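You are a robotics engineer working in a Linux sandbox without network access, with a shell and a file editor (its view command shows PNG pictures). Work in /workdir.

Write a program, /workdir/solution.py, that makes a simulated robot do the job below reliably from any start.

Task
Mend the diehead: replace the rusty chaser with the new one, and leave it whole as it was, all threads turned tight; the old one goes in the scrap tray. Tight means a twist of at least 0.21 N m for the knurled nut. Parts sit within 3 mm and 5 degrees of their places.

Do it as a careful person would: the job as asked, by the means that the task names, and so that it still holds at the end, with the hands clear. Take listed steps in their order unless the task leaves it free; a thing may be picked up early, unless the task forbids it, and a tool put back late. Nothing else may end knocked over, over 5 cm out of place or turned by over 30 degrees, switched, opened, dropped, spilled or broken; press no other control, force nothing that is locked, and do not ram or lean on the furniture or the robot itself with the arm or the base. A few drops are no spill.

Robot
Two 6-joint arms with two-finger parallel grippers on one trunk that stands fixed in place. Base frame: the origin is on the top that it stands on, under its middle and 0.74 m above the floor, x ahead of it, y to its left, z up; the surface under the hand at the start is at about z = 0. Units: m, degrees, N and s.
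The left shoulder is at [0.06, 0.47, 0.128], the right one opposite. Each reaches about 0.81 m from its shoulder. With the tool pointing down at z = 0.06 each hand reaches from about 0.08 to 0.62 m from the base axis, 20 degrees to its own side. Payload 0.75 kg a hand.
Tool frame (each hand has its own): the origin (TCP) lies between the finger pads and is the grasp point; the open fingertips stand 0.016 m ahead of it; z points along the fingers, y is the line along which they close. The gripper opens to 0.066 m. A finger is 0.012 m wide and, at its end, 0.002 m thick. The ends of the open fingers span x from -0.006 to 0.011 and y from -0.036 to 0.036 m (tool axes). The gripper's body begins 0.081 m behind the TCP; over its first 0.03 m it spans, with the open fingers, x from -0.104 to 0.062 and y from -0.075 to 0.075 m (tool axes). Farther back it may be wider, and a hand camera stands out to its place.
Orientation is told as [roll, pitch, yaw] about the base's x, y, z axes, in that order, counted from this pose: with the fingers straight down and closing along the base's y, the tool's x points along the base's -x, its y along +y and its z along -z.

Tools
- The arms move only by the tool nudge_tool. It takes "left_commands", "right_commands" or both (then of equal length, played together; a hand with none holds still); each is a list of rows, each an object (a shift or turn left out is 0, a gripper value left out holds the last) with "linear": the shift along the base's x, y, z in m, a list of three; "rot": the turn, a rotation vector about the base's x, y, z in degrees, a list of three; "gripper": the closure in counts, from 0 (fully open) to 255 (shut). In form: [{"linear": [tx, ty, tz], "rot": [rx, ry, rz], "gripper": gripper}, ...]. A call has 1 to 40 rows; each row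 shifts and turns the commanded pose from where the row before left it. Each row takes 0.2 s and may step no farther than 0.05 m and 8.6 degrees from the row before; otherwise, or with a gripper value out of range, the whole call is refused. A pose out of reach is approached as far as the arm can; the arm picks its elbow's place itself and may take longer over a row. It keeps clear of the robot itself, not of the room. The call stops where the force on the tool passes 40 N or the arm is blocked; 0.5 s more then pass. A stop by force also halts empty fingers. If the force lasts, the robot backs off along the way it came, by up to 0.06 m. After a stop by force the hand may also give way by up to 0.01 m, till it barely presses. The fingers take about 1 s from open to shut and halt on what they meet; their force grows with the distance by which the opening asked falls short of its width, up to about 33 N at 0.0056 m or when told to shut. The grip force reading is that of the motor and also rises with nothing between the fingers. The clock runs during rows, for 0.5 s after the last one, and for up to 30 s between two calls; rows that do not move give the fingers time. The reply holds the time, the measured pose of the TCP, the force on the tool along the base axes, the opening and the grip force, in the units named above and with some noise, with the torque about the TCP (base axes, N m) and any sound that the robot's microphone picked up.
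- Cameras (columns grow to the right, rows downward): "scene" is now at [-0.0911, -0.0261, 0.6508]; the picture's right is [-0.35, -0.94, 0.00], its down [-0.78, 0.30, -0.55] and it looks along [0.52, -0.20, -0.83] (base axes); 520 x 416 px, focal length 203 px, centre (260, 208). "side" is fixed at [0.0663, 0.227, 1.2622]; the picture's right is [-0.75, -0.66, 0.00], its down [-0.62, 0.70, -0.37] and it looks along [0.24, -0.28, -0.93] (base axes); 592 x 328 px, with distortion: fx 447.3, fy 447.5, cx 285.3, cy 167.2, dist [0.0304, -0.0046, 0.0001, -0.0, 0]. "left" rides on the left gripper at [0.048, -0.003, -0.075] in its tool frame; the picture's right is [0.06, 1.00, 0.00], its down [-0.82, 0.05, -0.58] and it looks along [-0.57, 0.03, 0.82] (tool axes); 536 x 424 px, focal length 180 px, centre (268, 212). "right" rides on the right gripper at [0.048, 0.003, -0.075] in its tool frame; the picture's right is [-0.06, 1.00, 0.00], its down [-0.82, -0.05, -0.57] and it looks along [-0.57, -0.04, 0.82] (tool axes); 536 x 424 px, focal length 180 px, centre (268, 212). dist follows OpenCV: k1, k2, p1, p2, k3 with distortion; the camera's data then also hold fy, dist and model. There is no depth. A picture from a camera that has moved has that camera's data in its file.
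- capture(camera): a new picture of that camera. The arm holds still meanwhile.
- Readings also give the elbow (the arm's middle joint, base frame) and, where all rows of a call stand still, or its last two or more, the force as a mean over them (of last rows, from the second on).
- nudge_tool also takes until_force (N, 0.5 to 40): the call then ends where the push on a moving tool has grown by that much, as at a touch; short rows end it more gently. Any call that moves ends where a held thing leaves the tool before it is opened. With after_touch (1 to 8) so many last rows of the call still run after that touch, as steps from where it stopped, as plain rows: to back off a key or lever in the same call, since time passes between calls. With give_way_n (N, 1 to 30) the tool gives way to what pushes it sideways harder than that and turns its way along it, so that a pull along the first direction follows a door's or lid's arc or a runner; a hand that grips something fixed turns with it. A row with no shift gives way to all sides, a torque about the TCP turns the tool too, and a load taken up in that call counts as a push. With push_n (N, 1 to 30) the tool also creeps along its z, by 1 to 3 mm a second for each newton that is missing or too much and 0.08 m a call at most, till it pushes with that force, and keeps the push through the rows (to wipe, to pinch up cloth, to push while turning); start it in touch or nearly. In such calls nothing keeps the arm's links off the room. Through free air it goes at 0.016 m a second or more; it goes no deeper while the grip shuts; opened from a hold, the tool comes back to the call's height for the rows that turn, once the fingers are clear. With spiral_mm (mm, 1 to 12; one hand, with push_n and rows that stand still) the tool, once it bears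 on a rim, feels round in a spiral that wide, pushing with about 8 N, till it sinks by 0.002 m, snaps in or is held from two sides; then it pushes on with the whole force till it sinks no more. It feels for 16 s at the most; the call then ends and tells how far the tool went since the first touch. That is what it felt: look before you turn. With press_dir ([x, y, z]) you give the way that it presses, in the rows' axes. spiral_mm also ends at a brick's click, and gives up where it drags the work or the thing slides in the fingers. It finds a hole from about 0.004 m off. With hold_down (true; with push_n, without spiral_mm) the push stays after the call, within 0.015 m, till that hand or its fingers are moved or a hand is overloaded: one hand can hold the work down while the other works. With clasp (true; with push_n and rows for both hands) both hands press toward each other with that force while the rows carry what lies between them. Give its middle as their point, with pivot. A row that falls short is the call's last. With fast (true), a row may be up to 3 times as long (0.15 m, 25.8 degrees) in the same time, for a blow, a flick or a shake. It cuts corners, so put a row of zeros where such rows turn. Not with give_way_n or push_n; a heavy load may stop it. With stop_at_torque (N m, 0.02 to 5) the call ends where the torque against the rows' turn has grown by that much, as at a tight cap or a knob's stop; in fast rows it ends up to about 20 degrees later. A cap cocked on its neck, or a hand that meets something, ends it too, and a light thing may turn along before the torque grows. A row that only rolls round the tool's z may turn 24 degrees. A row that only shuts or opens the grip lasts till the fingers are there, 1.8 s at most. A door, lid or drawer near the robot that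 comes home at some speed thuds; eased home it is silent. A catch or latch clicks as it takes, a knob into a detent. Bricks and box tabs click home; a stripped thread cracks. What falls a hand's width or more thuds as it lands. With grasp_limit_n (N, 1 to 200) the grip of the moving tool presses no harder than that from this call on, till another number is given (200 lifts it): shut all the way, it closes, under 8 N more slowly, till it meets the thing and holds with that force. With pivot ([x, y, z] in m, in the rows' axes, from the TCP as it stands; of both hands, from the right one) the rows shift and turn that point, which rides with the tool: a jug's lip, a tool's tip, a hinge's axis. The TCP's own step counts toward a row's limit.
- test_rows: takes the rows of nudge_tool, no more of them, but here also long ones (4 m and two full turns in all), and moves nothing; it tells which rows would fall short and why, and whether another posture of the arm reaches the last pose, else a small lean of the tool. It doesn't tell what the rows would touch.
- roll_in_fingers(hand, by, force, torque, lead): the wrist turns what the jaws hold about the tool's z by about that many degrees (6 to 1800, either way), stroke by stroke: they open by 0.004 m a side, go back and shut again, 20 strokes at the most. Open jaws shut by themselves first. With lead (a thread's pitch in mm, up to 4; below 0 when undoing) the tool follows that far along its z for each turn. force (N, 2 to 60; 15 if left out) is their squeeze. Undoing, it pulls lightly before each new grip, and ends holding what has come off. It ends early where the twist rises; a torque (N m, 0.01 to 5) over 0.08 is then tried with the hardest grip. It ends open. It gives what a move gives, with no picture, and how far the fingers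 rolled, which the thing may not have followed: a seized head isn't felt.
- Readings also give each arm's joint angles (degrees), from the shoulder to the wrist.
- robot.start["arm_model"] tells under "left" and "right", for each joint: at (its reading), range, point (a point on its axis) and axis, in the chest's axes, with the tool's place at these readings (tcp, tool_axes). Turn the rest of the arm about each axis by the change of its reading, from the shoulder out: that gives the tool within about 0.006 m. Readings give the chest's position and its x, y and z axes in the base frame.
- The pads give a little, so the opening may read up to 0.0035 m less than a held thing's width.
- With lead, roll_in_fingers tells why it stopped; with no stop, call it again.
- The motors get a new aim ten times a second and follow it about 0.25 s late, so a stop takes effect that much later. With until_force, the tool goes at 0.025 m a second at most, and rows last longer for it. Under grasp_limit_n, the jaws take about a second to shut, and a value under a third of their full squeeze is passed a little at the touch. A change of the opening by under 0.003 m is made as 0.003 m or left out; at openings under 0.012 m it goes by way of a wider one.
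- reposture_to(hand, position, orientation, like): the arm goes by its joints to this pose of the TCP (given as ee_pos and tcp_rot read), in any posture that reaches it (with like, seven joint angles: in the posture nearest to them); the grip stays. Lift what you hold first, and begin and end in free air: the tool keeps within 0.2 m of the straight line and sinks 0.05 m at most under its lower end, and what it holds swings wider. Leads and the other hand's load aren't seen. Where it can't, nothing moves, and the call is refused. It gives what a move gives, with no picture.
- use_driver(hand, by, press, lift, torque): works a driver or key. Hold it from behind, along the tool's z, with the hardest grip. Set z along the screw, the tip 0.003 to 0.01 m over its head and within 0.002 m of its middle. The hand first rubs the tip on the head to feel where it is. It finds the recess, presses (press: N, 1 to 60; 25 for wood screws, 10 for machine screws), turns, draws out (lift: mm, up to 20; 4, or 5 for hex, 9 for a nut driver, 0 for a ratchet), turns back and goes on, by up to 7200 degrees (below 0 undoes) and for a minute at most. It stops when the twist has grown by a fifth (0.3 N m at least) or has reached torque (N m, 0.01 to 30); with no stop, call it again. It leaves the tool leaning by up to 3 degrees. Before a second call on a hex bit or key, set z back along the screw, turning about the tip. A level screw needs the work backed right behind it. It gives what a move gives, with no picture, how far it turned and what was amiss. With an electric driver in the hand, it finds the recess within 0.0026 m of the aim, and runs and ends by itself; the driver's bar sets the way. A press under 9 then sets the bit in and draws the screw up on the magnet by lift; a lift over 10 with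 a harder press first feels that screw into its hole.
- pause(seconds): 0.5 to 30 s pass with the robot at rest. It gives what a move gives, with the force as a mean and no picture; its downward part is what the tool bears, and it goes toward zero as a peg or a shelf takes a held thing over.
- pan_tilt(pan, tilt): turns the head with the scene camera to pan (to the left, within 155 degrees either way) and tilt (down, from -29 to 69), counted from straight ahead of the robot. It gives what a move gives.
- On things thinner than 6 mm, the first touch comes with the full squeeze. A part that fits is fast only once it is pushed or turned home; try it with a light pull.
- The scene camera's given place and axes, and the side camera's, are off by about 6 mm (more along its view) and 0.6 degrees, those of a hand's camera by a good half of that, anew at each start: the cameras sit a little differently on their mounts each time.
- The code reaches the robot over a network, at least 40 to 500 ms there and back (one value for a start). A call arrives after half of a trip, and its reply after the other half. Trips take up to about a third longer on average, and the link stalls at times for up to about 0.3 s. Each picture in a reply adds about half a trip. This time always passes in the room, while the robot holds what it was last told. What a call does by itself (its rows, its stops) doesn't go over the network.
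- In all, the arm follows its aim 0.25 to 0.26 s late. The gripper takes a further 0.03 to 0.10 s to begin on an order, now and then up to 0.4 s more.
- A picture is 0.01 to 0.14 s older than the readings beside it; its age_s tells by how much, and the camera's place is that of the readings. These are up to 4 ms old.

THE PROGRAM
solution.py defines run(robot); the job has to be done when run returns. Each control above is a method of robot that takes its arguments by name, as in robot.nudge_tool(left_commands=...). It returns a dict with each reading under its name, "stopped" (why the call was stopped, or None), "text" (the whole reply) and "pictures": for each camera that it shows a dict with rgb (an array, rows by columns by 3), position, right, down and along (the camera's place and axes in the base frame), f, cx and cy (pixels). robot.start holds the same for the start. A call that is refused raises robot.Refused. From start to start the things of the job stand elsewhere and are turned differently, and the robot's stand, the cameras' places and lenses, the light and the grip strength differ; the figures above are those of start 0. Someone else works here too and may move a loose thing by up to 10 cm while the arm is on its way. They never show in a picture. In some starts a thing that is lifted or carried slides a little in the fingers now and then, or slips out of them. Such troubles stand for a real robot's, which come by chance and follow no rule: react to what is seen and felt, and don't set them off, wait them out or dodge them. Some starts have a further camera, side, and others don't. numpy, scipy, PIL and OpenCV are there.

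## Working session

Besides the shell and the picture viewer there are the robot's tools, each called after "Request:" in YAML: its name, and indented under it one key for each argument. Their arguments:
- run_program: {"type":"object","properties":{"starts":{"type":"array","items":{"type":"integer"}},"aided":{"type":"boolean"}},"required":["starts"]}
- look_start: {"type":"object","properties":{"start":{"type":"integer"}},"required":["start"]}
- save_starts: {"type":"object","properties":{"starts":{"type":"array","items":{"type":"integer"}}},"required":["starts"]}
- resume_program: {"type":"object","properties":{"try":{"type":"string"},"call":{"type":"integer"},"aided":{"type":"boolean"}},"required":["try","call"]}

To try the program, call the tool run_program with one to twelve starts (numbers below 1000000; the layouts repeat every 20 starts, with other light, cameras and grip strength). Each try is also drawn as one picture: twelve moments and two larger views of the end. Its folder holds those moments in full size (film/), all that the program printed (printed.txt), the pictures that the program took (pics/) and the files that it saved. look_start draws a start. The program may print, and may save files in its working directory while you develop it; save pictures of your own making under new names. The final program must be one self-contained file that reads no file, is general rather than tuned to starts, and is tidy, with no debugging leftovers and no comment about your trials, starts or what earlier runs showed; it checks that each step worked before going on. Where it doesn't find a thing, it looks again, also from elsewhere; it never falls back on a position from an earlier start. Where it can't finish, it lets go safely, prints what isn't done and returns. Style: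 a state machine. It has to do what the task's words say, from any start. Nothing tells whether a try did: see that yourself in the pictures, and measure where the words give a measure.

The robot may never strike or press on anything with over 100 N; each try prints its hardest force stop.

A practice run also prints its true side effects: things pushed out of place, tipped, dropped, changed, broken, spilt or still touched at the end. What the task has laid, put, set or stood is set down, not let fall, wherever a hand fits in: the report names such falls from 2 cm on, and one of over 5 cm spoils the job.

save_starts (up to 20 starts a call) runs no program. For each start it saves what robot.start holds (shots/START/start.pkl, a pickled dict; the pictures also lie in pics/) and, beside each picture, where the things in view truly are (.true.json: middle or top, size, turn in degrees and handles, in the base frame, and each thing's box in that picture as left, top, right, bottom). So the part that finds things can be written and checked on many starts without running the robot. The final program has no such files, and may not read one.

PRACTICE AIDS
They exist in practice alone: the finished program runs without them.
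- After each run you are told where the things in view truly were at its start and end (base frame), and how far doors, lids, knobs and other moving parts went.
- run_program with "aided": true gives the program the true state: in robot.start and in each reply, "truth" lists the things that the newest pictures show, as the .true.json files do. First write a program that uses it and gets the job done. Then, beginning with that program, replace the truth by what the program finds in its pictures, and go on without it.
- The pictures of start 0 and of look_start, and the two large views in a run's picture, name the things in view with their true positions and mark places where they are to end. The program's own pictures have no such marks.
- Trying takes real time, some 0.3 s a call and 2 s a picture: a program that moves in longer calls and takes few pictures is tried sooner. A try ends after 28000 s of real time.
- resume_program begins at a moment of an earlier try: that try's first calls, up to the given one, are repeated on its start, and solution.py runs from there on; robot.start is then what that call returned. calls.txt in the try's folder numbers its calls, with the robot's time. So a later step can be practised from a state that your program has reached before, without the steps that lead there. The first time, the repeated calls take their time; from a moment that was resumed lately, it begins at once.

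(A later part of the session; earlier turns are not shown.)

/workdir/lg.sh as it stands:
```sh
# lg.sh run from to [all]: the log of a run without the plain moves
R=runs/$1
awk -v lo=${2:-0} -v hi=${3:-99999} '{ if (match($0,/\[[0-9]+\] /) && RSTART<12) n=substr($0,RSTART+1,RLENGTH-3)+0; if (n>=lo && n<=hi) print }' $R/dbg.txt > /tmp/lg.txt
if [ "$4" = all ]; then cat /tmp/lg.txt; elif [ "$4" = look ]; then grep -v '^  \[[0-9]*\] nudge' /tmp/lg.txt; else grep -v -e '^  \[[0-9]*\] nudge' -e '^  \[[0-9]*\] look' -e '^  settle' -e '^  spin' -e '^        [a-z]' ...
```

Request:
run_program:
  starts: [4,5,6,8,237]
  aided: true

```text
start 4: the program ran to its end; ended at 3267 s after 1269 calls; force stops 0; side effects: none; picture: runs/036_start4/film.png
truly, at the start (base frame, m): chaser middle [0.381, 0.009, 0.045], turned -45.0 degrees; chaser middle [0.381, 0.057, 0.045], turned 45.0 degrees; new chaser middle [0.47, 0.11, 0.015], turned -10.0 degrees; die head cover middle [0.357, 0.033, 0.07], turned -90.0 degrees; pipe guide middle [0.357, 0.033, 0.077], turned -90.0 degrees; knurled nut middle [0.357, 0.078, 0.086], turned -90.0 degrees; knurled nut middle [0.357, -0.012, 0.086], turned -90.0 degrees; scrap tray top [0.226, -0.126, 0.004], turned -65.0 degrees; scrap tray middle [0.226, -0.126, 0.015], turned -65.0 degrees; red banded die middle [0.344, -0.26, 0.007], turned -90.0 degrees; blue ringed tap middle [0.337, -0.344, 0.064], turned -90.0 degrees; blue banded die middle [0.27, -0.26, 0.011], turned -90.0 degrees; red ringed tap middle [0.272, -0.344, 0.054], turned -90.0 degrees; green banded die middle [0.419, -0.26, 0.009], turned -90.0 degrees; planet pin middle [0.25, 0.235, 0.036], turned -90.0 degrees; yellow ringed tap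 middle [0.402, -0.344, 0.049], turned -90.0 degrees
truly, at the end (base frame, m): chaser middle [0.381, 0.009, 0.045], turned -45.0 degrees; new chaser middle [0.333, 0.057, 0.045], turned 135.0 degrees; die head cover middle [0.357, 0.033, 0.07], turned -90.0 degrees; pipe guide middle [0.357, 0.033, 0.077], turned 100.0 degrees; knurled nut middle [0.357, 0.078, 0.086], turned 175.0 degrees; knurled nut middle [0.357, -0.012, 0.086], turned 113.0 degrees; rusty chaser middle [0.225, -0.125, 0.019], turned 116.0 degrees; scrap tray top [0.226, -0.126, 0.004], turned -65.0 degrees; red ringed tap middle [0.272, -0.344, 0.054], turned -90.0 degrees; blue ringed tap middle [0.337, -0.344, 0.064], turned -90.0 degrees; planet pin middle [0.25, 0.329, 0.036], turned -90.0 degrees; rod buffer middle [0.25, 0.382, 0.023], turned -90.0 degrees; planet pin middle [0.25, 0.282, 0.036], turned -90.0 degrees; taper shank middle [0.337, 0.29, 0.047], turned -90.0 degrees; thrust collar middle [0.25, 0.438, 0.016], turned -90.0 degrees; planet pin middle [0.25, 0.235, 0.036], turned -90.0 degrees
[82] remove_guide: the left hand was stopped: stopped in row 6 (left hand): the held thing left the tool; the commanded pose is now the measured one
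[84] LOST pipe guide last [-208.  128.] [([-1.0, 1.0, 104.0], -90.0, 1)]
[207] remove_guide: the pipe guide can't be found
[207] LOST pipe guide last [-208.  128.] [([-170.0, 199.0, 14.0], 33.0, 180)]
[283] remove_guide: the fingers didn't close on the pipe guide
[285] LOST pipe guide last [-243.  135.] [([-248.0, 124.0, 23.0], 68.0, 75)]
[317] remove_guide: the fingers didn't close on the pipe guide
[319] LOST pipe guide last [-257.  133.] [([-253.0, 121.0, 23.0], 84.0, 75)]
[705] fit_new_chaser: the left hand was stopped: stopped in row 8 (left hand): the held thing left the tool; the commanded pose is now the measured one
[707] LOST new chaser last [113.  79.] [([113.0, 77.0, 15.0], -10.0, 0)]
[755] INJECTED drop of new chaser [112.  69.  68.]
[761] fit_new_chaser: the new chaser has left the fingers
[763] LOST new chaser last [106.  62.] [([-10.0, 117.0, 7.0], 135.0, 90)]
[1269] Done: the new chaser is in, the die head is whole and the rusty chaser is in the scrap tray.
[1269] END None t=3267 cpu=1298

start 5: the program ran to its end; ended at 1949 s after 782 calls; force stops 0; side effects: none; picture: runs/036_start5/film.png
truly, at the start (base frame, m): chaser middle [0.331, 0.009, 0.045], turned -45.0 degrees; chaser middle [0.331, 0.057, 0.045], turned 45.0 degrees; new chaser middle [0.202, 0.105, 0.015], turned -168.0 degrees; die head cover middle [0.307, 0.033, 0.07], turned -90.0 degrees; pipe guide middle [0.307, 0.033, 0.077], turned -90.0 degrees; knurled nut middle [0.307, 0.078, 0.086], turned -90.0 degrees; knurled nut middle [0.307, -0.012, 0.086], turned -90.0 degrees; rusty chaser middle [0.283, 0.057, 0.045], turned 135.0 degrees; scrap tray top [0.318, -0.148, 0.004], turned -92.0 degrees; stop rod middle [0.374, 0.25, 0.059],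 turned -90.0 degrees; taper shank middle [0.287, 0.29, 0.047], turned -90.0 degrees; scrap tray middle [0.318, -0.148, 0.015], turned -92.0 degrees; planet pin middle [0.2, 0.235, 0.036], turned -90.0 degrees; planet pin middle [0.2, 0.282, 0.036], turned -90.0 degrees; sun gear spindle middle [0.374, 0.33, 0.058], turned -90.0 degrees; planet pin middle [0.2, 0.329, 0.036], turned -90.0 degrees
truly, at the end (base frame, m): chaser middle [0.331, 0.009, 0.045], turned -45.0 degrees; chaser middle [0.331, 0.057, 0.045], turned 45.0 degrees; new chaser middle [0.283, 0.057, 0.045], turned 135.0 degrees; die head cover middle [0.307, 0.034, 0.07], turned -90.0 degrees; pipe guide middle [0.307, 0.033, 0.077], turned -90.0 degrees; knurled nut middle [0.307, 0.078, 0.086], turned -141.0 degrees; knurled nut middle [0.307, -0.012, 0.086], turned -8.0 degrees; rusty chaser middle [0.318, -0.149, 0.019], turned 177.0 degrees; scrap tray top [0.318, -0.148, 0.004], turned -92.0 degrees; blue ringed tap middle [0.287, -0.344, 0.064], turned -90.0 degrees; red ringed tap middle [0.222, -0.344, 0.054], turned -90.0 degrees; planet pin middle [0.2, 0.329, 0.036], turned -90.0 degrees; taper shank middle [0.287, 0.29, 0.047], turned -90.0 degrees; yellow ringed tap middle [0.352, -0.344, 0.049], turned -90.0 degrees; rod buffer middle [0.2, 0.382, 0.023], turned -90.0 degrees; planet pin middle [0.2, 0.282, 0.036], turned -90.0 degrees
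[367] INJECTED drop of left nut [-10. 122.  62.]
[373] fit_nuts: the left nut has left the fingers
[375] LOST left nut last [-23. 122.] [([-148.0, 141.0, 20.0], 151.0, 180), ([-110.0, -187.0, 20.0], -9.0, 0)]
[782] Done: the new chaser is in, the die head is whole and the rusty chaser is in the scrap tray.
[782] END None t=1948 cpu=264

start 6: the program ran to its end; ended at 1992 s after 625 calls; force stops 0; side effects: none; picture: runs/036_start6/film.png
truly, at the start (base frame, m): chaser middle [0.331, 0.009, 0.045], turned -45.0 degrees; chaser middle [0.331, 0.057, 0.045], turned 45.0 degrees; new chaser middle [0.344, -0.1, 0.015], turned -173.0 degrees; chaser middle [0.283, 0.009, 0.045], turned -135.0 degrees; die head cover middle [0.307, 0.033, 0.07], turned -90.0 degrees; pipe guide middle [0.307, 0.033, 0.077], turned -90.0 degrees; knurled nut middle [0.307, 0.078, 0.086], turned -90.0 degrees; knurled nut middle [0.307, -0.012, 0.086], turned -90.0 degrees; scrap tray top [0.214, -0.12, 0.004], turned -107.0 degrees; stop rod middle [0.374, 0.25, 0.059], turned -90.0 degrees; scrap tray middle [0.214, -0.12, 0.015], turned -107.0 degrees; red banded die middle [0.294, -0.26, 0.007], turned -90.0 degrees; green banded die middle [0.369, -0.26, 0.009], turned -90.0 degrees; blue ringed tap middle [0.287, -0.344, 0.064], turned -90.0 degrees; taper shank middle [0.287, 0.29, 0.047], turned -90.0 degrees; planet pin middle [0.2, 0.235, 0.036], turned -90.0 degrees
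truly, at the end (base frame, m): chaser middle [0.331, 0.009, 0.045], turned -45.0 degrees; chaser middle [0.331, 0.057, 0.045], turned 45.0 degrees; new chaser middle [0.344, -0.1, 0.015], turned -173.0 degrees; chaser middle [0.283, 0.009, 0.045], turned -135.0 degrees; die head cover middle [-0.024, 0.165, 0.011], turned 136.0 degrees; pipe guide middle [0.101, 0.164, 0.014], turned -90.0 degrees; knurled nut middle [0.305, 0.153, 0.02], turned -6.0 degrees; knurled nut middle [0.369, -0.175, 0.02], turned -12.0 degrees; rusty chaser middle [0.287, 0.066, 0.053], turned -162.0 degrees; scrap tray top [0.214, -0.12, 0.004], turned -107.0 degrees; blue ringed tap middle [0.287, -0.344, 0.064], turned -90.0 degrees; red ringed tap middle [0.222, -0.344, 0.054], turned -90.0 degrees; planet pin middle [0.2, 0.329, 0.036], turned -90.0 degrees; taper shank middle [0.287, 0.29, 0.047], turned -90.0 degrees; yellow ringed tap middle [0.352, -0.344, 0.049], turned -90.0 degrees; rod buffer middle [0.2, 0.382, 0.023], turned -90.0 degrees
[292] INJECTED drop of cover [  9.  20. 110.]
[298] remove_cover: the cover has left the fingers
[300] LOST cover last [11. 19.] [([10.0, 18.0, 82.0], -91.0, 11)]
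[403] scrap_rusty_chaser: the right hand was stopped: stopped in row 4 (right hand): the held thing left the tool; the commanded pose is now the measured one
[405] LOST rusty chaser last [-51. -56.] [([-24.0, 24.0, 71.0], 135.0, 0)]
[429] scrap_rusty_chaser: the fallen rusty chaser is out of reach
[429] LOST rusty chaser last [-18.  18.] [([-20.0, 33.0, 53.0], -162.0, 90)]
[453] scrap_rusty_chaser: the fallen rusty chaser is out of reach
[453] LOST rusty chaser last [-17.  18.] [([-20.0, 33.0, 53.0], -162.0, 90)]
[477] scrap_rusty_chaser: the fallen rusty chaser is out of reach
[477] LOST rusty chaser last [-16.  19.] [([-20.0, 33.0, 53.0], -162.0, 90)]
[501] scrap_rusty_chaser: the fallen rusty chaser is out of reach
[501] LOST rusty chaser last [-17.  22.] [([-20.0, 33.0, 53.0], -162.0, 90)]
[525] scrap_rusty_chaser: the fallen rusty chaser is out of reach
[525] LOST rusty chaser last [-17.  19.] [([-20.0, 33.0, 53.0], -162.0, 90)]
[549] scrap_rusty_chaser: the fallen rusty chaser is out of reach
[549] LOST rusty chaser last [-15.  20.] [([-20.0, 33.0, 53.0], -162.0, 90)]
[573] scrap_rusty_chaser: the fallen rusty chaser is out of reach
[573] LOST rusty chaser last [-19.  22.] [([-20.0, 33.0, 53.0], -162.0, 90)]
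[597] scrap_rusty_chaser: the fallen rusty chaser is out of reach
[597] LOST rusty chaser last [-16.  18.] [([-20.0, 33.0, 53.0], -162.0, 90)]
[621] scrap_rusty_chaser: the fallen rusty chaser is out of reach
[625] Not done: the cover isn't fitted to the mended die head.
[625] Not done: the pipe guide isn't fitted to the mended die head.
[625] Not done: the left nut isn't fitted to the mended die head.
[625] Not done: the right nut isn't fitted to the mended die head.
[625] Not done: the rusty chaser isn't in the scrap tray.
[625] Not done: the new chaser isn't fitted to the mended die head.
[625] END None t=1992 cpu=1804

start 8: the program ran to its end; ended at 4377 s after 1079 calls; force stops 0; side effects: none; picture: runs/036_start8/film.png
truly, at the start (base frame, m): chaser middle [0.331, 0.009, 0.045], turned -45.0 degrees; chaser middle [0.331, 0.057, 0.045], turned 45.0 degrees; new chaser middle [0.335, 0.115, 0.015], turned -10.0 degrees; die head cover middle [0.307, 0.033, 0.07], turned -90.0 degrees; pipe guide middle [0.307, 0.033, 0.077], turned -90.0 degrees; knurled nut middle [0.307, 0.078, 0.086], turned -90.0 degrees; knurled nut middle [0.307, -0.012, 0.086], turned -90.0 degrees; rusty chaser middle [0.283, 0.057, 0.045], turned 135.0 degrees; scrap tray top [0.365, -0.126, 0.004], turned 15.0 degrees; scrap tray middle [0.365, -0.126, 0.015], turned 15.0 degrees; stop rod middle [0.374, 0.25, 0.059], turned -90.0 degrees; taper shank middle [0.287, 0.29, 0.047], turned -90.0 degrees; red banded die middle [0.294, -0.26, 0.007], turned -90.0 degrees; green banded die middle [0.369, -0.26, 0.009], turned -90.0 degrees; planet pin middle [0.2, 0.235, 0.036], turned -90.0 degrees; blue ringed tap middle [0.287, -0.344, 0.064],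 turned -90.0 degrees
truly, at the end (base frame, m): chaser middle [0.331, 0.009, 0.045], turned -44.0 degrees; chaser middle [0.331, 0.057, 0.045], turned 45.0 degrees; new chaser middle [0.335, 0.115, 0.015], turned -10.0 degrees; chaser middle [0.283, 0.009, 0.045], turned -135.0 degrees; die head cover middle [-0.021, 0.16, 0.011], turned -90.0 degrees; pipe guide middle [0.098, 0.162, 0.014], turned 101.0 degrees; knurled nut middle [0.192, 0.141, 0.02], turned -9.0 degrees; knurled nut middle [0.223, -0.153, 0.02], turned -10.0 degrees; rusty chaser middle [0.308, 0.039, 0.028], turned 154.0 degrees; scrap tray top [0.365, -0.126, 0.004], turned 15.0 degrees; blue ringed tap middle [0.287, -0.344, 0.064], turned -90.0 degrees; red ringed tap middle [0.222, -0.344, 0.054], turned -90.0 degrees; planet pin middle [0.2, 0.329, 0.036], turned -90.0 degrees; yellow ringed tap middle [0.352, -0.344, 0.049], turned -90.0 degrees; taper shank middle [0.287, 0.29, 0.047], turned -90.0 degrees; rod buffer middle [0.2, 0.382, 0.023], turned -90.0 degrees
[66] INJECTED drop of pipe guide [  7.  -1. 123.]
[72] remove_guide: the pipe guide has left the fingers
[74] LOST pipe guide last [ 8. -1.] [([-3.0, 1.0, 89.0], -98.0, 27)]
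[365] INJECTED drop of rusty chaser [-24.  25.  83.]
[371] scrap_rusty_chaser: the rusty chaser has left the fingers
[373] LOST rusty chaser last [-23.  26.] [([1.0, 6.0, 28.0], 154.0, 90)]
[501] scrap_rusty_chaser: the rusty chaser can't be found
[501] LOST rusty chaser last [-23.  26.] [([1.0, 6.0, 28.0], 154.0, 90)]
[526] scrap_rusty_chaser: the fallen rusty chaser is out of reach
[526] LOST rusty chaser last [16.  2.] [([1.0, 6.0, 28.0], 154.0, 90)]
[652] scrap_rusty_chaser: the rusty chaser can't be found
[652] LOST rusty chaser last [16.  2.] [([1.0, 6.0, 28.0], 154.0, 90)]
[779] scrap_rusty_chaser: the rusty chaser can't be found
[779] LOST rusty chaser last [16.  2.] [([1.0, 6.0, 28.0], 154.0, 90)]
[802] scrap_rusty_chaser: the fallen rusty chaser is out of reach
[802] LOST rusty chaser last [20.  2.] [([1.0, 6.0, 28.0], 154.0, 90)]
[824] scrap_rusty_chaser: the fallen rusty chaser is out of reach
[824] LOST rusty chaser last [16. -2.] [([1.0, 6.0, 28.0], 154.0, 90)]
[846] scrap_rusty_chaser: the fallen rusty chaser is out of reach
[846] LOST rusty chaser last [16. -3.] [([1.0, 6.0, 28.0], 154.0, 90)]
[960] scrap_rusty_chaser: the rusty chaser can't be found
[960] LOST rusty chaser last [16. -3.] [([1.0, 6.0, 28.0], 154.0, 90)]
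[1074] scrap_rusty_chaser: the rusty chaser can't be found
[1079] Not done: the cover isn't fitted to the mended die head.
[1079] Not done: the pipe guide isn't fitted to the mended die head.
[1079] Not done: the left nut isn't fitted to the mended die head.
[1079] Not done: the right nut isn't fitted to the mended die head.
[1079] Not done: the rusty chaser isn't in the scrap tray.
[1079] Not done: the new chaser isn't fitted to the mended die head.
[1079] END None t=4377 cpu=6643

start 237: the program ran to its end; ended at 1447 s after 726 calls; force stops 0; side effects: none; picture: runs/036_start237/film.png
truly, at the start (base frame, m): chaser middle [0.381, -0.041, 0.045], turned -45.0 degrees; chaser middle [0.381, 0.007, 0.045], turned 45.0 degrees; new chaser middle [0.481, -0.005, 0.015], turned -18.0 degrees; die head cover middle [0.357, -0.017, 0.07], turned -90.0 degrees; pipe guide middle [0.357, -0.017, 0.077], turned -90.0 degrees; knurled nut middle [0.357, 0.028, 0.086], turned -90.0 degrees; knurled nut middle [0.357, -0.062, 0.086], turned -90.0 degrees; scrap tray top [0.439, -0.195, 0.004], turned -81.0 degrees; stop rod middle [0.424, 0.2, 0.059], turned -90.0 degrees; taper shank middle [0.337, 0.24, 0.047], turned -90.0 degrees; planet pin middle [0.25, 0.185, 0.036], turned -90.0 degrees; planet pin middle [0.25, 0.232, 0.036], turned -90.0 degrees; sun gear spindle middle [0.424, 0.28, 0.058], turned -90.0 degrees; planet pin middle [0.25, 0.279, 0.036], turned -90.0 degrees; blue ringed tap middle [0.337, -0.394, 0.064], turned -90.0 degrees; blue banded die middle [0.27, -0.31, 0.011], turned -90.0 degrees
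truly, at the end (base frame, m): chaser middle [0.381, -0.041, 0.045], turned -45.0 degrees; new chaser middle [0.333, 0.008, 0.045], turned 135.0 degrees; die head cover middle [0.357, -0.016, 0.07], turned -90.0 degrees; pipe guide middle [0.357, -0.016, 0.077], turned -90.0 degrees; knurled nut middle [0.357, 0.028, 0.086], turned 110.0 degrees; knurled nut middle [0.357, -0.062, 0.086], turned 106.0 degrees; rusty chaser middle [0.438, -0.194, 0.019], turned 99.0 degrees; scrap tray top [0.439, -0.195, 0.004], turned -81.0 degrees; red ringed tap middle [0.272, -0.394, 0.054], turned -90.0 degrees; blue ringed tap middle [0.337, -0.394, 0.064], turned -90.0 degrees; rod buffer middle [0.25, 0.332, 0.023], turned -90.0 degrees; planet pin middle [0.25, 0.279, 0.036], turned -90.0 degrees; thrust collar middle [0.25, 0.388, 0.016], turned -90.0 degrees; flanged bush middle [0.25, 0.446, 0.021], turned -90.0 degrees; blue banded die middle [0.27, -0.31, 0.011], turned -90.0 degrees; planet pin middle [0.25, 0.232, 0.036], turned -90.0 degrees
[359] fit_new_chaser: the new chaser isn't where it was
[359] LOST new chaser last [-200.  252.] [([-200.0, 252.0, 15.0], 28.0, 0)]
[726] Done: the new chaser is in, the die head is whole and the rusty chaser is in the scrap tray.
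[726] END None t=1447 cpu=117
```

```bash
cd /workdir; W=230 sh lg.sh 036_start6 388 432 all | grep -v "look\|^  \[4[012].\] nudge" | head -50; grep "examine" runs/036_start6/dbg.txt | cut -c1-220
```

```text
  * [388] sight rusty chaser True 86/86 | err [-0.  0.  0.] Tyaw 135.0 Ttilt 0
  [389] nudge 2  t=939.2 r [0.2863, 0.0565, 0.092] [0.1, -0.6, -45.2] F[4.0, 9.8, 0.8] M[-0.12, 0.0, 0.0] w=0.0257 g=0.0
  settle 1 [-0.8  1.7  0.1] [-0.   0.2 -0.2]
  [390] nudge 6  t=941.1 r [0.2865, 0.0536, 0.0666] [0.2, -1.0, -44.8] F[3.7, 9.3, 0.5] M[-0.06, 0.05, -0.01] w=0.0257 g=0.1
  * [391] sight rusty chaser True 86/86 | err [-0.  0.  0.] Tyaw 135.0 Ttilt 0
  [392] nudge 2  t=942.6 r [0.2869, 0.0544, 0.0635] [0.5, -0.9, -44.7] F[3.3, 7.7, 1.2] M[-0.11, 0.07, 0.0] w=0.0257 g=0.2
  [393] nudge 2  t=943.7 r [0.286, 0.0533, 0.0663] [-0.1, -0.7, -45.1] F[-1.5, -3.5, -0.3] M[0.08, -0.07, -0.02] w=0.0257 g=0.0
  [394] nudge 2  t=944.8 r [0.2871, 0.0551, 0.0703] [0.5, -0.4, -45.1] F[0.6, 0.0, -1.3] M[-0.04, 0.06, 0.02] w=0.0257 g=0.2
  [395] nudge 2  t=945.9 r [0.2878, 0.056, 0.0702] [0.8, -0.6, -45.1] F[-1.7, -3.3, 0.1] M[-0.09, 0.04, -0.02] w=0.0257 g=0.1
  [396] nudge 2  t=947.0 r [0.2876, 0.0563, 0.0694] [0.9, -0.5, -44.9] F[0.8, 2.6, 2.1] M[-0.08, 0.06, 0.0] w=0.0257 g=0.1
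  [397] nudge 2  t=948.1 r [0.2868, 0.0545, 0.0668] [-0.2, -0.9, -45.2] F[-2.4, -7.9, -0.6] M[0.11, -0.04, 0.01] w=0.0257 g=0.0
  settle 6 [-0.5 -0.5 -0.4] [-0.4  0.2 -0.2]
  [398] nudge 1  t=949.0 r [0.2867, 0.0549, 0.0672] [-0.1, -0.9, -45.2] F[-0.3, -1.0, -1.0] M[-0.04, -0.01, -0.02] w=0.0257 g=0.1
  [399] nudge 1  t=950.1 r [0.2869, 0.0549, 0.0672] [-0.1, -0.9, -45.2] F[0.6, 0.5, 1.2] M[-0.06, 0.0, -0.01] w=0.0132 g=33.0
  * [399] hold rusty chaser right [ 2.9  0.  35. ] [-0.1  0. ] w=0.0132 g=33.0 q=[ 67.  52.  38.  -1.  91. 112.]
  STOP [403] stopped in row 4 (right hand): the held thing left the tool; the commanded pose is now the measured one [-0.6, -1.8, -1.5] [0.09, -0.02, 0.02]
!! [403] scrap_rusty_chaser: the right hand was stopped: stopped in row 4 (right hand): the held thing left the tool; the commanded pose is now the measured one
CK 405 lost rusty chaser
!! [405] LOST rusty chaser last [-51. -56.] [([-24.0, 24.0, 71.0], 135.0, 0)]
  * [416] survey rust cpu 111.8 n=5 [-22.  32.  61.] t125 s0.61 f0.46 o0.6; [-21.  33.  59.] t121 s0.61 f0.46 o0.6; [-21.  34.  60.] t122 s0.62 f0.46 o0.6; [-21.  33.  60.] t129 s0.63 f0.48 o0.6; [-22.  31.  63.] t94 s0.66 f0.51 o
  * [427] survey rust cpu 53.2 n=3 [-22.  34.  60.] t121 s1.04 f0.65 o0.8; [-22.  33.  60.] t126 s1.02 f0.66 o0.8; [-23.  32.  57.] t91 s1.08 f0.66 o0.8;
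  * [427] examine True rusty chaser mid [-23.  32.  57.] tilt 91 z [-0.29  0.96 -0.02] x [-0.93 -0.28  0.24] seated False | err [-3. -0.  4.] Tyaw -162.0 Ttilt 90
  * [427] seek rusty chaser mid [-23.  32.  57.] tilt 91 z [-0.29  0.96 -0.02] x [-0.93 -0.28  0.24] seated False | err [-3. -0.  4.] Tyaw -162.0 Ttilt 90
!! [429] scrap_rusty_chaser: the fallen rusty chaser is out of reach
CK 429 lost rusty chaser
!! [429] LOST rusty chaser last [-18.  18.] [([-20.0, 33.0, 53.0], -162.0, 90)]
  [430] nudge 16  t=1078.9 l [0.2698, 0.0822, 0.1467] [2.4, 0.6, -65.2] F[-2.2, 3.2, -0.7] M[-0.06, -0.01, -0.01] w=0.066 g=0.1
        rusty chaser [-24.5  24.5  21.1] [ 0.4 -0.2] yaw 135.0 | err [ -4.  -9. -17.] Tyaw -162.0 Ttilt 90
  * [431] sits rusty chaser False
  [432] nudge 4  t=1080.8 l [0.2735, 0.0919, 0.19] [2.9, 0.5, -64.5] F[0.1, -0.4, -1.3] M[-0.05, -0.03, 0.0] w=0.066 g=0.1
  * [321] examine True cover mid [ 9. 17. 82.] tilt 13 z [ 0.05 -0.21  0.98] x [-0.68  0.71  0.19] seated False | err [-1. -1.  0.] Tyaw -91.0 Ttilt 11
  * [382] examine True cover mid [-333.  131.   10.] tilt 0 z [0. 0. 1.] x [0.69 0.72 0.  ] seated False | err [-2. -1. -0.] Tyaw 136.0 Ttilt 0
  * [427] examine True rusty chaser mid [-23.  32.  57.] tilt 91 z [-0.29  0.96 -0.02] x [-0.93 -0.28  0.24] seated False | err [-3. -0.  4.] Tyaw -162.0 Ttilt 90
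  * [451] examine True rusty chaser mid [-21.  33.  54.] tilt 91 z [-0.28  0.96 -0.03] x [-0.96 -0.28 -0.05] seated False | err [-1. -0.  1.] Tyaw -162.0 Ttilt 90
  * [475] examine True rusty chaser mid [-21.  33.  55.] tilt 82 z [-0.28  0.95  0.14] x [-0.96 -0.29  0.02] seated False | err [-1.  0.  2.] Tyaw -162.0 Ttilt 90
  * [499] examine True rusty chaser mid [-22.  34.  60.] tilt 123 z [-0.31  0.78 -0.55] x [-0.88 -0.45 -0.14] seated False | err [-2.  0.  7.] Tyaw -162.0 Ttilt 90
  * [523] examine True rusty chaser mid [-22.  33.  56.] tilt 90 z [-0.33  0.94  0.  ] x [-0.93 -0.32  0.2 ] seated False | err [-2.  0.  3.] Tyaw -162.0 Ttilt 90
  * [547] examine True rusty chaser mid [-20.  34.  56.] tilt 101 z [-0.33  0.92 -0.19] x [-0.94 -0.35 -0.06] seated False | err [-0.  1.  4.] Tyaw -162.0 Ttilt 90
  * [571] examine True rusty chaser mid [-22.  33.  61.] tilt 131 z [-0.2   0.73 -0.66] x [-0.94 -0.33 -0.08] seated False | err [-2.  0.  8.] Tyaw -162.0 Ttilt 90
  * [595] examine True rusty chaser mid [-21.  32.  54.] tilt 93 z [-0.33  0.94 -0.05] x [-0.94 -0.33 -0.01] seated False | err [-1. -1.  1.] Tyaw -162.0 Ttilt 90
  * [619] examine True rusty chaser mid [-22.  34.  58.] tilt 112 z [-0.34  0.86 -0.38] x [-0.93 -0.37 -0.01] seated False | err [-2.  1.  5.] Tyaw -162.0 Ttilt 90
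```

```bash
cd /workdir && W=200 sh lg.sh 036_start237 335 362 look | head -60; grep "examine\|survey" runs/036_start8/dbg.txt | cut -c1-250 | head -40
```

```text
  [336] look l [-202.  251.   72.] d [-0.2  0.5 -0.5] [0.2 0.1 0.1] diehe:15/15
  settle 0 [ 1.  -1.3 -1.2] [ 0.  -0.1 -0.3]
  * let_go new chaser [ 0.   0.  -0.3] [-0.  -0.3 -0. ] [-1.8, 0.6, 12.1]
  [342] look l [-201.  251.   67.] d [-0.  -0.  -0.1] [-0.  0. -0.] diehe:15/15 newch:86/86
        new chaser [-199.2  251.9    0. ]  yaw -152.4 | err [ 1. -0.  0.] Tyaw 28.0 Ttilt 0
  [342] look l [-201.  251.   67.] d [-0.  -0.1 -0.1] [-0.  0. -0.] diehe:15/15 newch:86/86
        new chaser [-199.3  251.9    0. ]  yaw -152.4 | err [ 1. -0.  0.] Tyaw 28.0 Ttilt 0
  * [342] sight new chaser True 86/86 | err [ 1. -0.  0.] Tyaw 28.0 Ttilt 0
  [346] look l [-158.  272.  103.] d [-0.6 -0.1 -0.4] [ 0.1  0.  -0.1] diehe:25/25 newch:86/86
        new chaser [-199.7  252.4    0. ]  yaw -152.4 | err [0. 0. 0.] Tyaw 28.0 Ttilt 0
  [346] look l [-158.  272.  103.] d [-0.6 -0.1 -0.4] [ 0.1  0.  -0.1] diehe:25/25 newch:86/86
        new chaser [-199.7  252.4    0. ]  yaw -152.4 | err [0. 0. 0.] Tyaw 28.0 Ttilt 0
  * [346] sight new chaser True 86/86 | err [0. 0. 0.] Tyaw 28.0 Ttilt 0
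  * [347] greyness 0.0
  [351] look l [-240.  230.  105.] d [0.1 0.1 0.1] [-0. -0.  0.] diehe:6/12 newch:86/86
        new chaser [-200.   251.9    0. ]  yaw -152.5 | err [-0. -0.  0.] Tyaw 28.0 Ttilt 0
  [351] look l [-240.  230.  105.] d [0. 0. 0.] [-0. -0.  0.] diehe:6/12 newch:86/86
        new chaser [-200.1  251.9    0. ]  yaw -152.5 | err [-0. -0.  0.] Tyaw 28.0 Ttilt 0
  * [351] sight new chaser True 86/86 | err [-0. -0.  0.] Tyaw 28.0 Ttilt 0
  * [352] greyness 0.9738383293151855
CK 352 fit_new_chaser t=690.9 cpu=43
  [356] look l [-201.  250.   67.] d [-0.   0.  -0.1] [ 0. -0. -0.] diehe:0/0 newch:86/86
        new chaser [-199.9  251.9    0. ]  yaw 27.4 | err [ 0. -0.  0.] Tyaw 28.0 Ttilt 0
  [356] look l [-201.  250.   67.] d [-0.  -0.  -0.1] [ 0. -0. -0.] diehe:0/0 newch:86/86
        new chaser [-199.9  251.9    0. ]  yaw 27.4 | err [ 0. -0.  0.] Tyaw 28.0 Ttilt 0
  * [356] sight new chaser True 86/86 | err [ 0. -0.  0.] Tyaw 28.0 Ttilt 0
  settle 1 [-1.2 -0.4 -0.7] [-0.1  0.4  0.2]
  [359] look l [-202.  250.   36.] d [ 0.  -0.   0.4] [-0. -0.  0.] diehe:0/0 newch:36/86
        new chaser [-200.5  252.     0. ]  yaw 27.2 | err [-0. -0.  0.] Tyaw 28.0 Ttilt 0
  * [359] sight new chaser False 0/0 | err [ 0. -0.  0.] Tyaw 28.0 Ttilt 0
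!! [359] fit_new_chaser: the new chaser isn't where it was
CK 359 lost new chaser
!! [359] LOST new chaser last [-200.  252.] [([-200.0, 252.0, 15.0], 28.0, 0)]
  [362] look l [-211.  280.  190.] d [-0.4 -0.2  0.3] [-0.1 -0.  -0.1] diehe:54/78
  * [86] survey brass cpu 106.7 n=3 [-4.  1. 89.] t24 s0.83 f0.76 o1.0; [-3.  1. 89.] t26 s0.83 f0.78 o1.0; [-3.  0. 91.] t31 s0.79 f0.74 o1.0; [ 68. 191.  23.] t75 s0.14 f0.37 o0.2; [ 68. 187.  23.] t75 s0.12 f0.35 o0.2; [ 47. 191.  14.] t0 s0.05 f0
  * [96] survey brass cpu 109.5 n=3 [-3.  0. 89.] t26 s0.64 f0.77 o1.0; [-3.  1. 90.] t26 s0.64 f0.78 o1.0; [-3.  1. 90.] t32 s0.61 f0.75 o1.0; [-2.  1. 36.] t93 s-0.18 f0.38 o1.0;
  * [96] examine True pipe guide mid [-3.  1. 90.] tilt 26 z [-0.42  0.13  0.9 ] x [ 0.86 -0.27  0.44] seated False | err [ 0. -0.  0.] Tyaw -98.0 Ttilt 27
  * [127] survey brass cpu 73.7 n=4 [-209.  130.   14.] t1 s0.37 f0.76 o1.0; [-110.  231.   23.] t75 s0.07 f0.16 o0.2; [-116.  196.   23.] t75 s0.18 f0.30 o0.0; [-36. -56.  87.] t57 s0.43 f0.74 o0.8; [-40. -52.  88.] t60 s0.46 f0.73 o0.8; [-209.  130
  * [138] survey brass cpu 0.0 n=0
  * [138] examine False pipe guide mid [-40. -52.  88.] tilt 60 z [ 0.33 -0.8   0.49] x [-0.63  0.2   0.75] seated False | err [ 169. -181.   74.] Tyaw 101.0 Ttilt 0
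  * [149] survey brass cpu 8.4 n=2 [-208.  129.   14.] t1 s0.58 f0.69 o1.0; [-210.  129.   14.] t0 s0.57 f0.69 o1.0;
  * [153] examine True pipe guide mid [-209.  129.   14.] tilt 0 z [0. 0. 1.] x [-1. -0.  0.] seated False | err [-0.  0.  0.] Tyaw 101.0 Ttilt 0
  * [386] survey rust cpu 100.6 n=0 [ 0.  4. 32.] t13 s0.17 f0.26 o0.0; [ 3.  5. 48.] t70 s0.20 f0.22 o0.4; [-16. 208.  15.] t180 s-0.10 f-0.19 o0.0; [-130.  121.   16.] t153 s-0.21 f-0.56 o0.8; [-24. -27.  41.] t1 s-0.29 f-0.27 o0.4; [ 4.  4. 47.] t
  * [396] survey rust cpu 95.4 n=0 [-1.  3. 32.] t19 s0.21 f0.22 o0.0; [ 3.  1. 29.] t117 s0.36 f0.36 o0.4; [-1.  4. 45.] t125 s0.21 f0.13 o0.0; [ 3.  3. 35.] t76 s0.27 f0.22 o0.2; [ 4.  6. 40.] t85 s0.23 f0.16 o0.2;
  * [396] examine False rusty chaser mid [ 7. -1. 15.] tilt 0 z [0. 0. 1.] x [-0.91  0.41  0.  ] seated False | err [  6.  -7. -13.] Tyaw 154.0 Ttilt 90
  * [407] survey rust cpu 108.7 n=0 [-0.  7. 40.] t97 s0.23 f0.29 o0.0; [ 1.  3. 54.] t59 s0.24 f0.26 o0.0; [-6.  4. 51.] t63 s0.26 f0.29 o0.0; [ 0.  3. 58.] t113 s0.28 f0.27 o0.2; [-2.  7. 56.] t81 s0.28 f0.26 o0.0; [ 0.  1. 57.] t82 s0.24 f0.27 o0.
  * [418] survey rust cpu 85.5 n=0 [-6.  9. 55.] t121 s0.01 f0.02 o0.4; [-7.  8. 55.] t122 s0.01 f0.02 o0.4; [-331.  124.   21.] t15 s-0.11 f-0.22 o0.8; [-5.  7. 53.] t48 s0.02 f0.03 o0.4; [ 4.  2. 21.] t85 s0.06 f0.11 o0.6; [-307.  144.   36.] t39 s
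  * [428] survey rust cpu 65.2 n=0 [-1. -2. 19.] t9 s0.13 f0.34 o0.0; [ 1. -2. 23.] t81 s0.16 f0.39 o0.4; [ 0. 11. 58.] t115 s0.05 f0.06 o0.0; [ 54. 265.  18.] t90 s-0.12 f-0.18 o0.0; [-112.  256.   18.] t91 s-0.13 f-0.19 o0.0; [-38. 330.  15.] t180 
  * [438] survey rust cpu 68.3 n=0 [ 3.  3. 25.] t113 s0.22 f0.44 o0.0; [ 1.  6. 48.] t71 s0.18 f0.23 o0.0; [ 4.  6. 54.] t113 s0.15 f0.17 o0.0; [300. 150.  18.] t90 s0.10 f0.16 o0.2; [268. 133.  15.] t180 s-0.00 f0.01 o0.2; [237.  66.  15.] t179 s-0
  * [448] survey rust cpu 95.3 n=1 [ 2.  4. 24.] t77 s0.20 f0.32 o0.2; [ 0.  6. 49.] t78 s0.23 f0.24 o0.2; [ 3.  6. 23.] t98 s0.24 f0.41 o0.6; [-35. 218.  15.] t179 s-0.09 f-0.19 o0.2; [-122.  115.   13.] t27 s-0.38 f-0.36 o0.8; [ 1.  4. 48.] t82 s0.
  * [459] survey rust cpu 115.1 n=0 [-0.  6. 45.] t63 s0.19 f0.27 o0.0; [ 0.  1. 57.] t79 s0.22 f0.23 o0.2; [ 0.  1. 62.] t70 s0.24 f0.23 o0.2; [ 1.  2. 57.] t81 s0.25 f0.27 o0.2; [ 1.  2. 58.] t76 s0.21 f0.22 o0.2; [ 1.  7. 53.] t95 s0.27 f0.25 o0.2
  * [470] survey rust cpu 90.6 n=0 [-0.  6. 36.] t110 s0.05 f0.07 o0.4; [-6.  7. 54.] t56 s0.01 f0.02 o0.4; [ 1.  4. 44.] t125 s0.04 f0.05 o0.4; [-321.  112.   15.] t45 s-0.18 f-0.06 o0.8; [ 4.  2. 21.] t87 s0.05 f0.10 o0.4; [-301.  125.   44.] t130 
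  * [480] survey rust cpu 76.4 n=0 [-0. -2. 23.] t82 s0.14 f0.40 o0.4; [ 1.  7. 53.] t120 s0.06 f0.08 o0.0; [ 2. -2. 24.] t102 s0.16 f0.41 o0.2; [-108.  247.   18.] t90 s-0.14 f-0.19 o0.0; [-33. 342.  15.] t180 s-0.09 f-0.19 o0.0; [ 48. 257.  15.] t0
  * [490] survey rust cpu 76.4 n=0 [-0.  5. 21.] t95 s0.24 f0.47 o0.0; [-2.  8. 42.] t14 s0.19 f0.24 o0.0; [ 4.  5. 57.] t69 s0.14 f0.15 o0.0; [300. 154.  15.] t180 s0.10 f0.19 o0.2; [267. 136.  18.] t91 s0.02 f0.07 o0.2; [237.  66.  15.] t180 s-0.14
  * [501] survey rust cpu 3.9 n=0 [312. -44.  15.] t179 s-0.13 f-0.19 o0.4;
  * [501] examine False rusty chaser mid [322. -29.  15.] tilt 0 z [0. 0. 1.] x [-0.43  0.9   0.  ] seated False | err [321. -35. -13.] Tyaw 154.0 Ttilt 90
  * [514] survey rust cpu 108.5 n=0 [ 3.  5. 34.] t81 s0.23 f0.33 o0.2; [ 3.  6. 48.] t116 s0.18 f0.20 o0.2; [-21. 203.  15.] t179 s-0.11 f-0.19 o0.0; [-133.  123.   16.] t37 s-0.19 f-0.57 o0.8; [-26. -26.  41.] t1 s-0.32 f-0.30 o0.4; [ 2.  6. 42.] t
  * [524] survey rust cpu 108.1 n=2 [-2.  3. 27.] t97 s0.23 f0.25 o0.6; [ 0.  2. 25.] t77 s0.27 f0.28 o0.4; [ 1.  2. 31.] t21 s0.17 f0.20 o0.2; [ 2.  5. 37.] t132 s0.19 f0.14 o0.0; [-0.  3. 33.] t164 s0.19 f0.25 o0.0; [ 2.  6. 23.] t100 s0.30 f0.35 o
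  * [524] examine True rusty chaser mid [ 2.  6. 23.] tilt 100 z [-0.93  0.33 -0.17] x [-0.21 -0.09  0.97] seated False | err [ 1.  0. -5.] Tyaw 154.0 Ttilt 90
  * [536] survey rust cpu 113.4 n=0 [ 3.  5. 38.] t99 s0.21 f0.27 o0.2; [ 2.  4. 54.] t114 s0.19 f0.19 o0.2; [-36.   1.   4.] t84 s-0.27 f0.18 o0.2; [ 2.  6. 24.] t103 s0.24 f0.42 o0.4; [ 4.  7. 49.] t117 s0.22 f0.23 o0.4; [ 2.  4. 47.] t79 s0.21 f0.
  * [546] survey rust cpu 97.5 n=0 [ 3.  8. 35.] t160 s0.15 f0.27 o0.4; [ 3.  9. 34.] t157 s0.20 f0.38 o0.4; [ 4.  6. 42.] t110 s0.20 f0.15 o0.2; [-0.  3. 43.] t122 s0.18 f0.12 o0.0; [-2.  3. 31.] t89 s0.33 f0.32 o0.2; [ 1.  4. 32.] t167 s0.18 f0.25 
  * [546] examine False rusty chaser mid [ 6.  8. 15.] tilt 0 z [0. 0. 1.] x [-0.91  0.41  0.  ] seated False | err [  5.   2. -13.] Tyaw 154.0 Ttilt 90
  * [557] survey rust cpu 117.5 n=0 [-1.  7. 44.] t159 s0.18 f0.21 o0.0; [-0.  3. 57.] t114 s0.22 f0.23 o0.0; [ -11. -289.   18.] t89 s-0.13 f-0.24 o0.8; [-9. 73. 18.] t134 s-0.09 f-0.60 o0.2; [-6.  2. 53.] t67 s0.23 f0.26 o0.0; [ 2.  2. 56.] t79 s0.
  * [568] survey rust cpu 112.7 n=0 [-2.  7. 44.] t121 s0.10 f0.12 o0.4; [-6.  7. 55.] t119 s0.10 f0.11 o0.4; [ 4.  5. 23.] t82 s0.09 f0.14 o0.4; [-115.  124.   14.] t168 s-0.29 f-0.59 o1.0; [ 4.  6. 49.] t133 s0.06 f0.12 o0.4; [ 1.  4. 56.] t112 s0.
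  * [578] survey rust cpu 57.7 n=0 [ 4.  0. 24.] t106 s0.23 f0.46 o0.2; [ 1.  6. 49.] t101 s0.12 f0.15 o0.0; [-0.  9. 55.] t60 s0.12 f0.14 o0.0; [-52. 270.  15.] t179 s-0.13 f-0.19 o0.2; [ 37. 259.  18.] t90 s-0.13 f-0.19 o0.2; [ -8. 309.  15.] t1 s-
  * [588] survey rust cpu 49.7 n=0 [-1.  4. 21.] t91 s0.22 f0.46 o0.2; [-2.  9. 49.] t165 s0.11 f0.15 o0.2; [293. 153.  18.] t90 s0.09 f0.17 o0.2; [283. 150.  15.] t0 s0.08 f0.14 o0.2; [234. -85.  15.] t179 s-0.11 f-0.19 o0.2; [238.  80.  15.] t179 s
  * [598] survey rust cpu 125.3 n=0 [-1.  7. 53.] t72 s0.18 f0.18 o0.4; [ 3.  2. 28.] t119 s0.26 f0.38 o0.2; [-31.  -6.   4.] t88 s-0.28 f0.06 o0.0; [ 3.  2. 27.] t115 s0.22 f0.33 o0.4; [ 3.  7. 52.] t107 s0.25 f0.26 o0.4; [ 3.  3. 54.] t82 s0.20 f0.
  * [609] survey rust cpu 99.5 n=0 [ 1.  3. 54.] t60 s0.19 f0.23 o0.0; [-1.  3. 56.] t111 s0.22 f0.23 o0.0; [ -11. -292.   15.] t180 s-0.13 f-0.24 o0.8; [-7.  2. 53.] t65 s0.24 f0.25 o0.0; [-0.  2. 60.] t114 s0.19 f0.20 o0.0; [-0. -2. 62.] t99 s0.19 
  * [620] survey rust cpu 93.5 n=0 [-2.  6. 44.] t65 s0.10 f0.12 o0.4; [-6.  5. 54.] t63 s0.10 f0.11 o0.4; [ 3.  4. 23.] t80 s0.10 f0.16 o0.4; [-111.  122.   14.] t173 s-0.27 f-0.55 o1.0; [-2.  5. 46.] t14 s0.09 f0.10 o0.4; [-314.   91.   26.] t48 s-
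  * [630] survey rust cpu 52.1 n=0 [ 1.  0. 22.] t74 s0.23 f0.47 o0.0; [ 2.  1. 29.] t116 s0.22 f0.43 o0.0; [-1. 11. 58.] t114 s0.12 f0.12 o0.0; [ 46. 267.  15.] t180 s-0.13 f-0.19 o0.2; [-72. 239.  15.] t179 s-0.14 f-0.19 o0.0; [ 12. 286.  18.] t91 
  * [640] survey rust cpu 56.3 n=0 [-0.  4. 22.] t95 s0.22 f0.43 o0.2; [ 2.  8. 57.] t160 s0.08 f0.08 o0.2; [293. 154.  18.] t90 s0.11 f0.18 o0.2; [ 2.  4. 36.] t165 s0.12 f0.35 o0.0; [271. 131.  15.] t0 s0.03 f0.07 o0.2; [242. -73.  15.] t180 s-0.11
  * [652] survey rust cpu 2.0 n=0 [305. -30.  15.] t180 s-0.14 f-0.20 o0.4;
  * [652] examine False rusty chaser mid [316. -26.  15.] tilt 0 z [0. 0. 1.] x [-0.43  0.9   0.  ] seated False | err [315. -32. -13.] Tyaw 154.0 Ttilt 90
  * [663] survey rust cpu 92.5 n=1 [-1.  7. 39.] t100 s0.22 f0.28 o0.2; [-0.  8. 54.] t71 s0.20 f0.21 o0.2; [-28. -28.  14.] t74 s-0.61 f-0.00 o0.0; [-2.  4. 42.] t111 s0.24 f0.26 o0.2; [ 5.  4. 46.] t65 s0.18 f0.23 o0.6; [-32.  -9.   3.] t90 s-0.28 
```

```bash
cd /workdir && ls && wc -l src/*.py && cat mk.sh && cat stress.txt
```

```text
D.pkl
__pycache__
an1.py
an2.py
an3.py
an4.py
ckl.py
crop.py
ed.py
fr.py
lg.sh
mk.sh
off.py
pics
raw.py
refit.py
resume.txt
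runs
shots
show.py
solution.py
solution_baseline_033.py
src
src_old
src_v1
src_v2
start0
stress.txt
stress_old.txt
t1.py
t10.py
t11.py
t12.py
t13.py
t14.py
t15.py
t16.py
t17.py
t18.py
t19.py
t2.py
t20.py
t21.py
t22.py
t23.py
t24.py
t25.py
t26.py
t3.py
t4.py
t5.py
t6.py
t7.py
t8.py
t9.py
tri.py
util.py
v
vis0.py
vis1.py
   146 src/a_geom.py
   121 src/b2_shapes.py
   108 src/b3_search.py
   328 src/b_vision.py
   366 src/c_hand.py
   546 src/d_bench.py
   192 src/dbg.py
   224 src/e_job.py
  2031 total
# mk.sh [final]
if [ "$1" = final ]; then cat src/a_geom.py src/b_vision.py src/b2_shapes.py src/b3_search.py src/c_hand.py src/d_bench.py src/e_job.py > solution.py
else cat src/a_geom.py src/b_vision.py src/b2_shapes.py src/b3_search.py src/c_hand.py src/d_bench.py src/e_job.py src/dbg.py > solution.py; fi
python3 -m py_compile solution.py; python3 -m pyflakes solution.py 2>/dev/null | head
{
0.267: [('fit_new_chaser','new chaser','lift',(0,0,0.02),(-30,20,0))],
0.3069: [('fit_nuts','left nut','lift',(0,0,0.02),(0,35,0))],
0.3363: [('remove_cover','cover','lift',(0.01,0.02,0.012),(0,0,0))],
0.3085: [('remove_guide','pipe guide','lift',(0.008,0,0.012),(0,0,0)), ('scrap_rusty_chaser','rusty chaser','lift',(0,0,0.012),(0,0,0))],
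}
```

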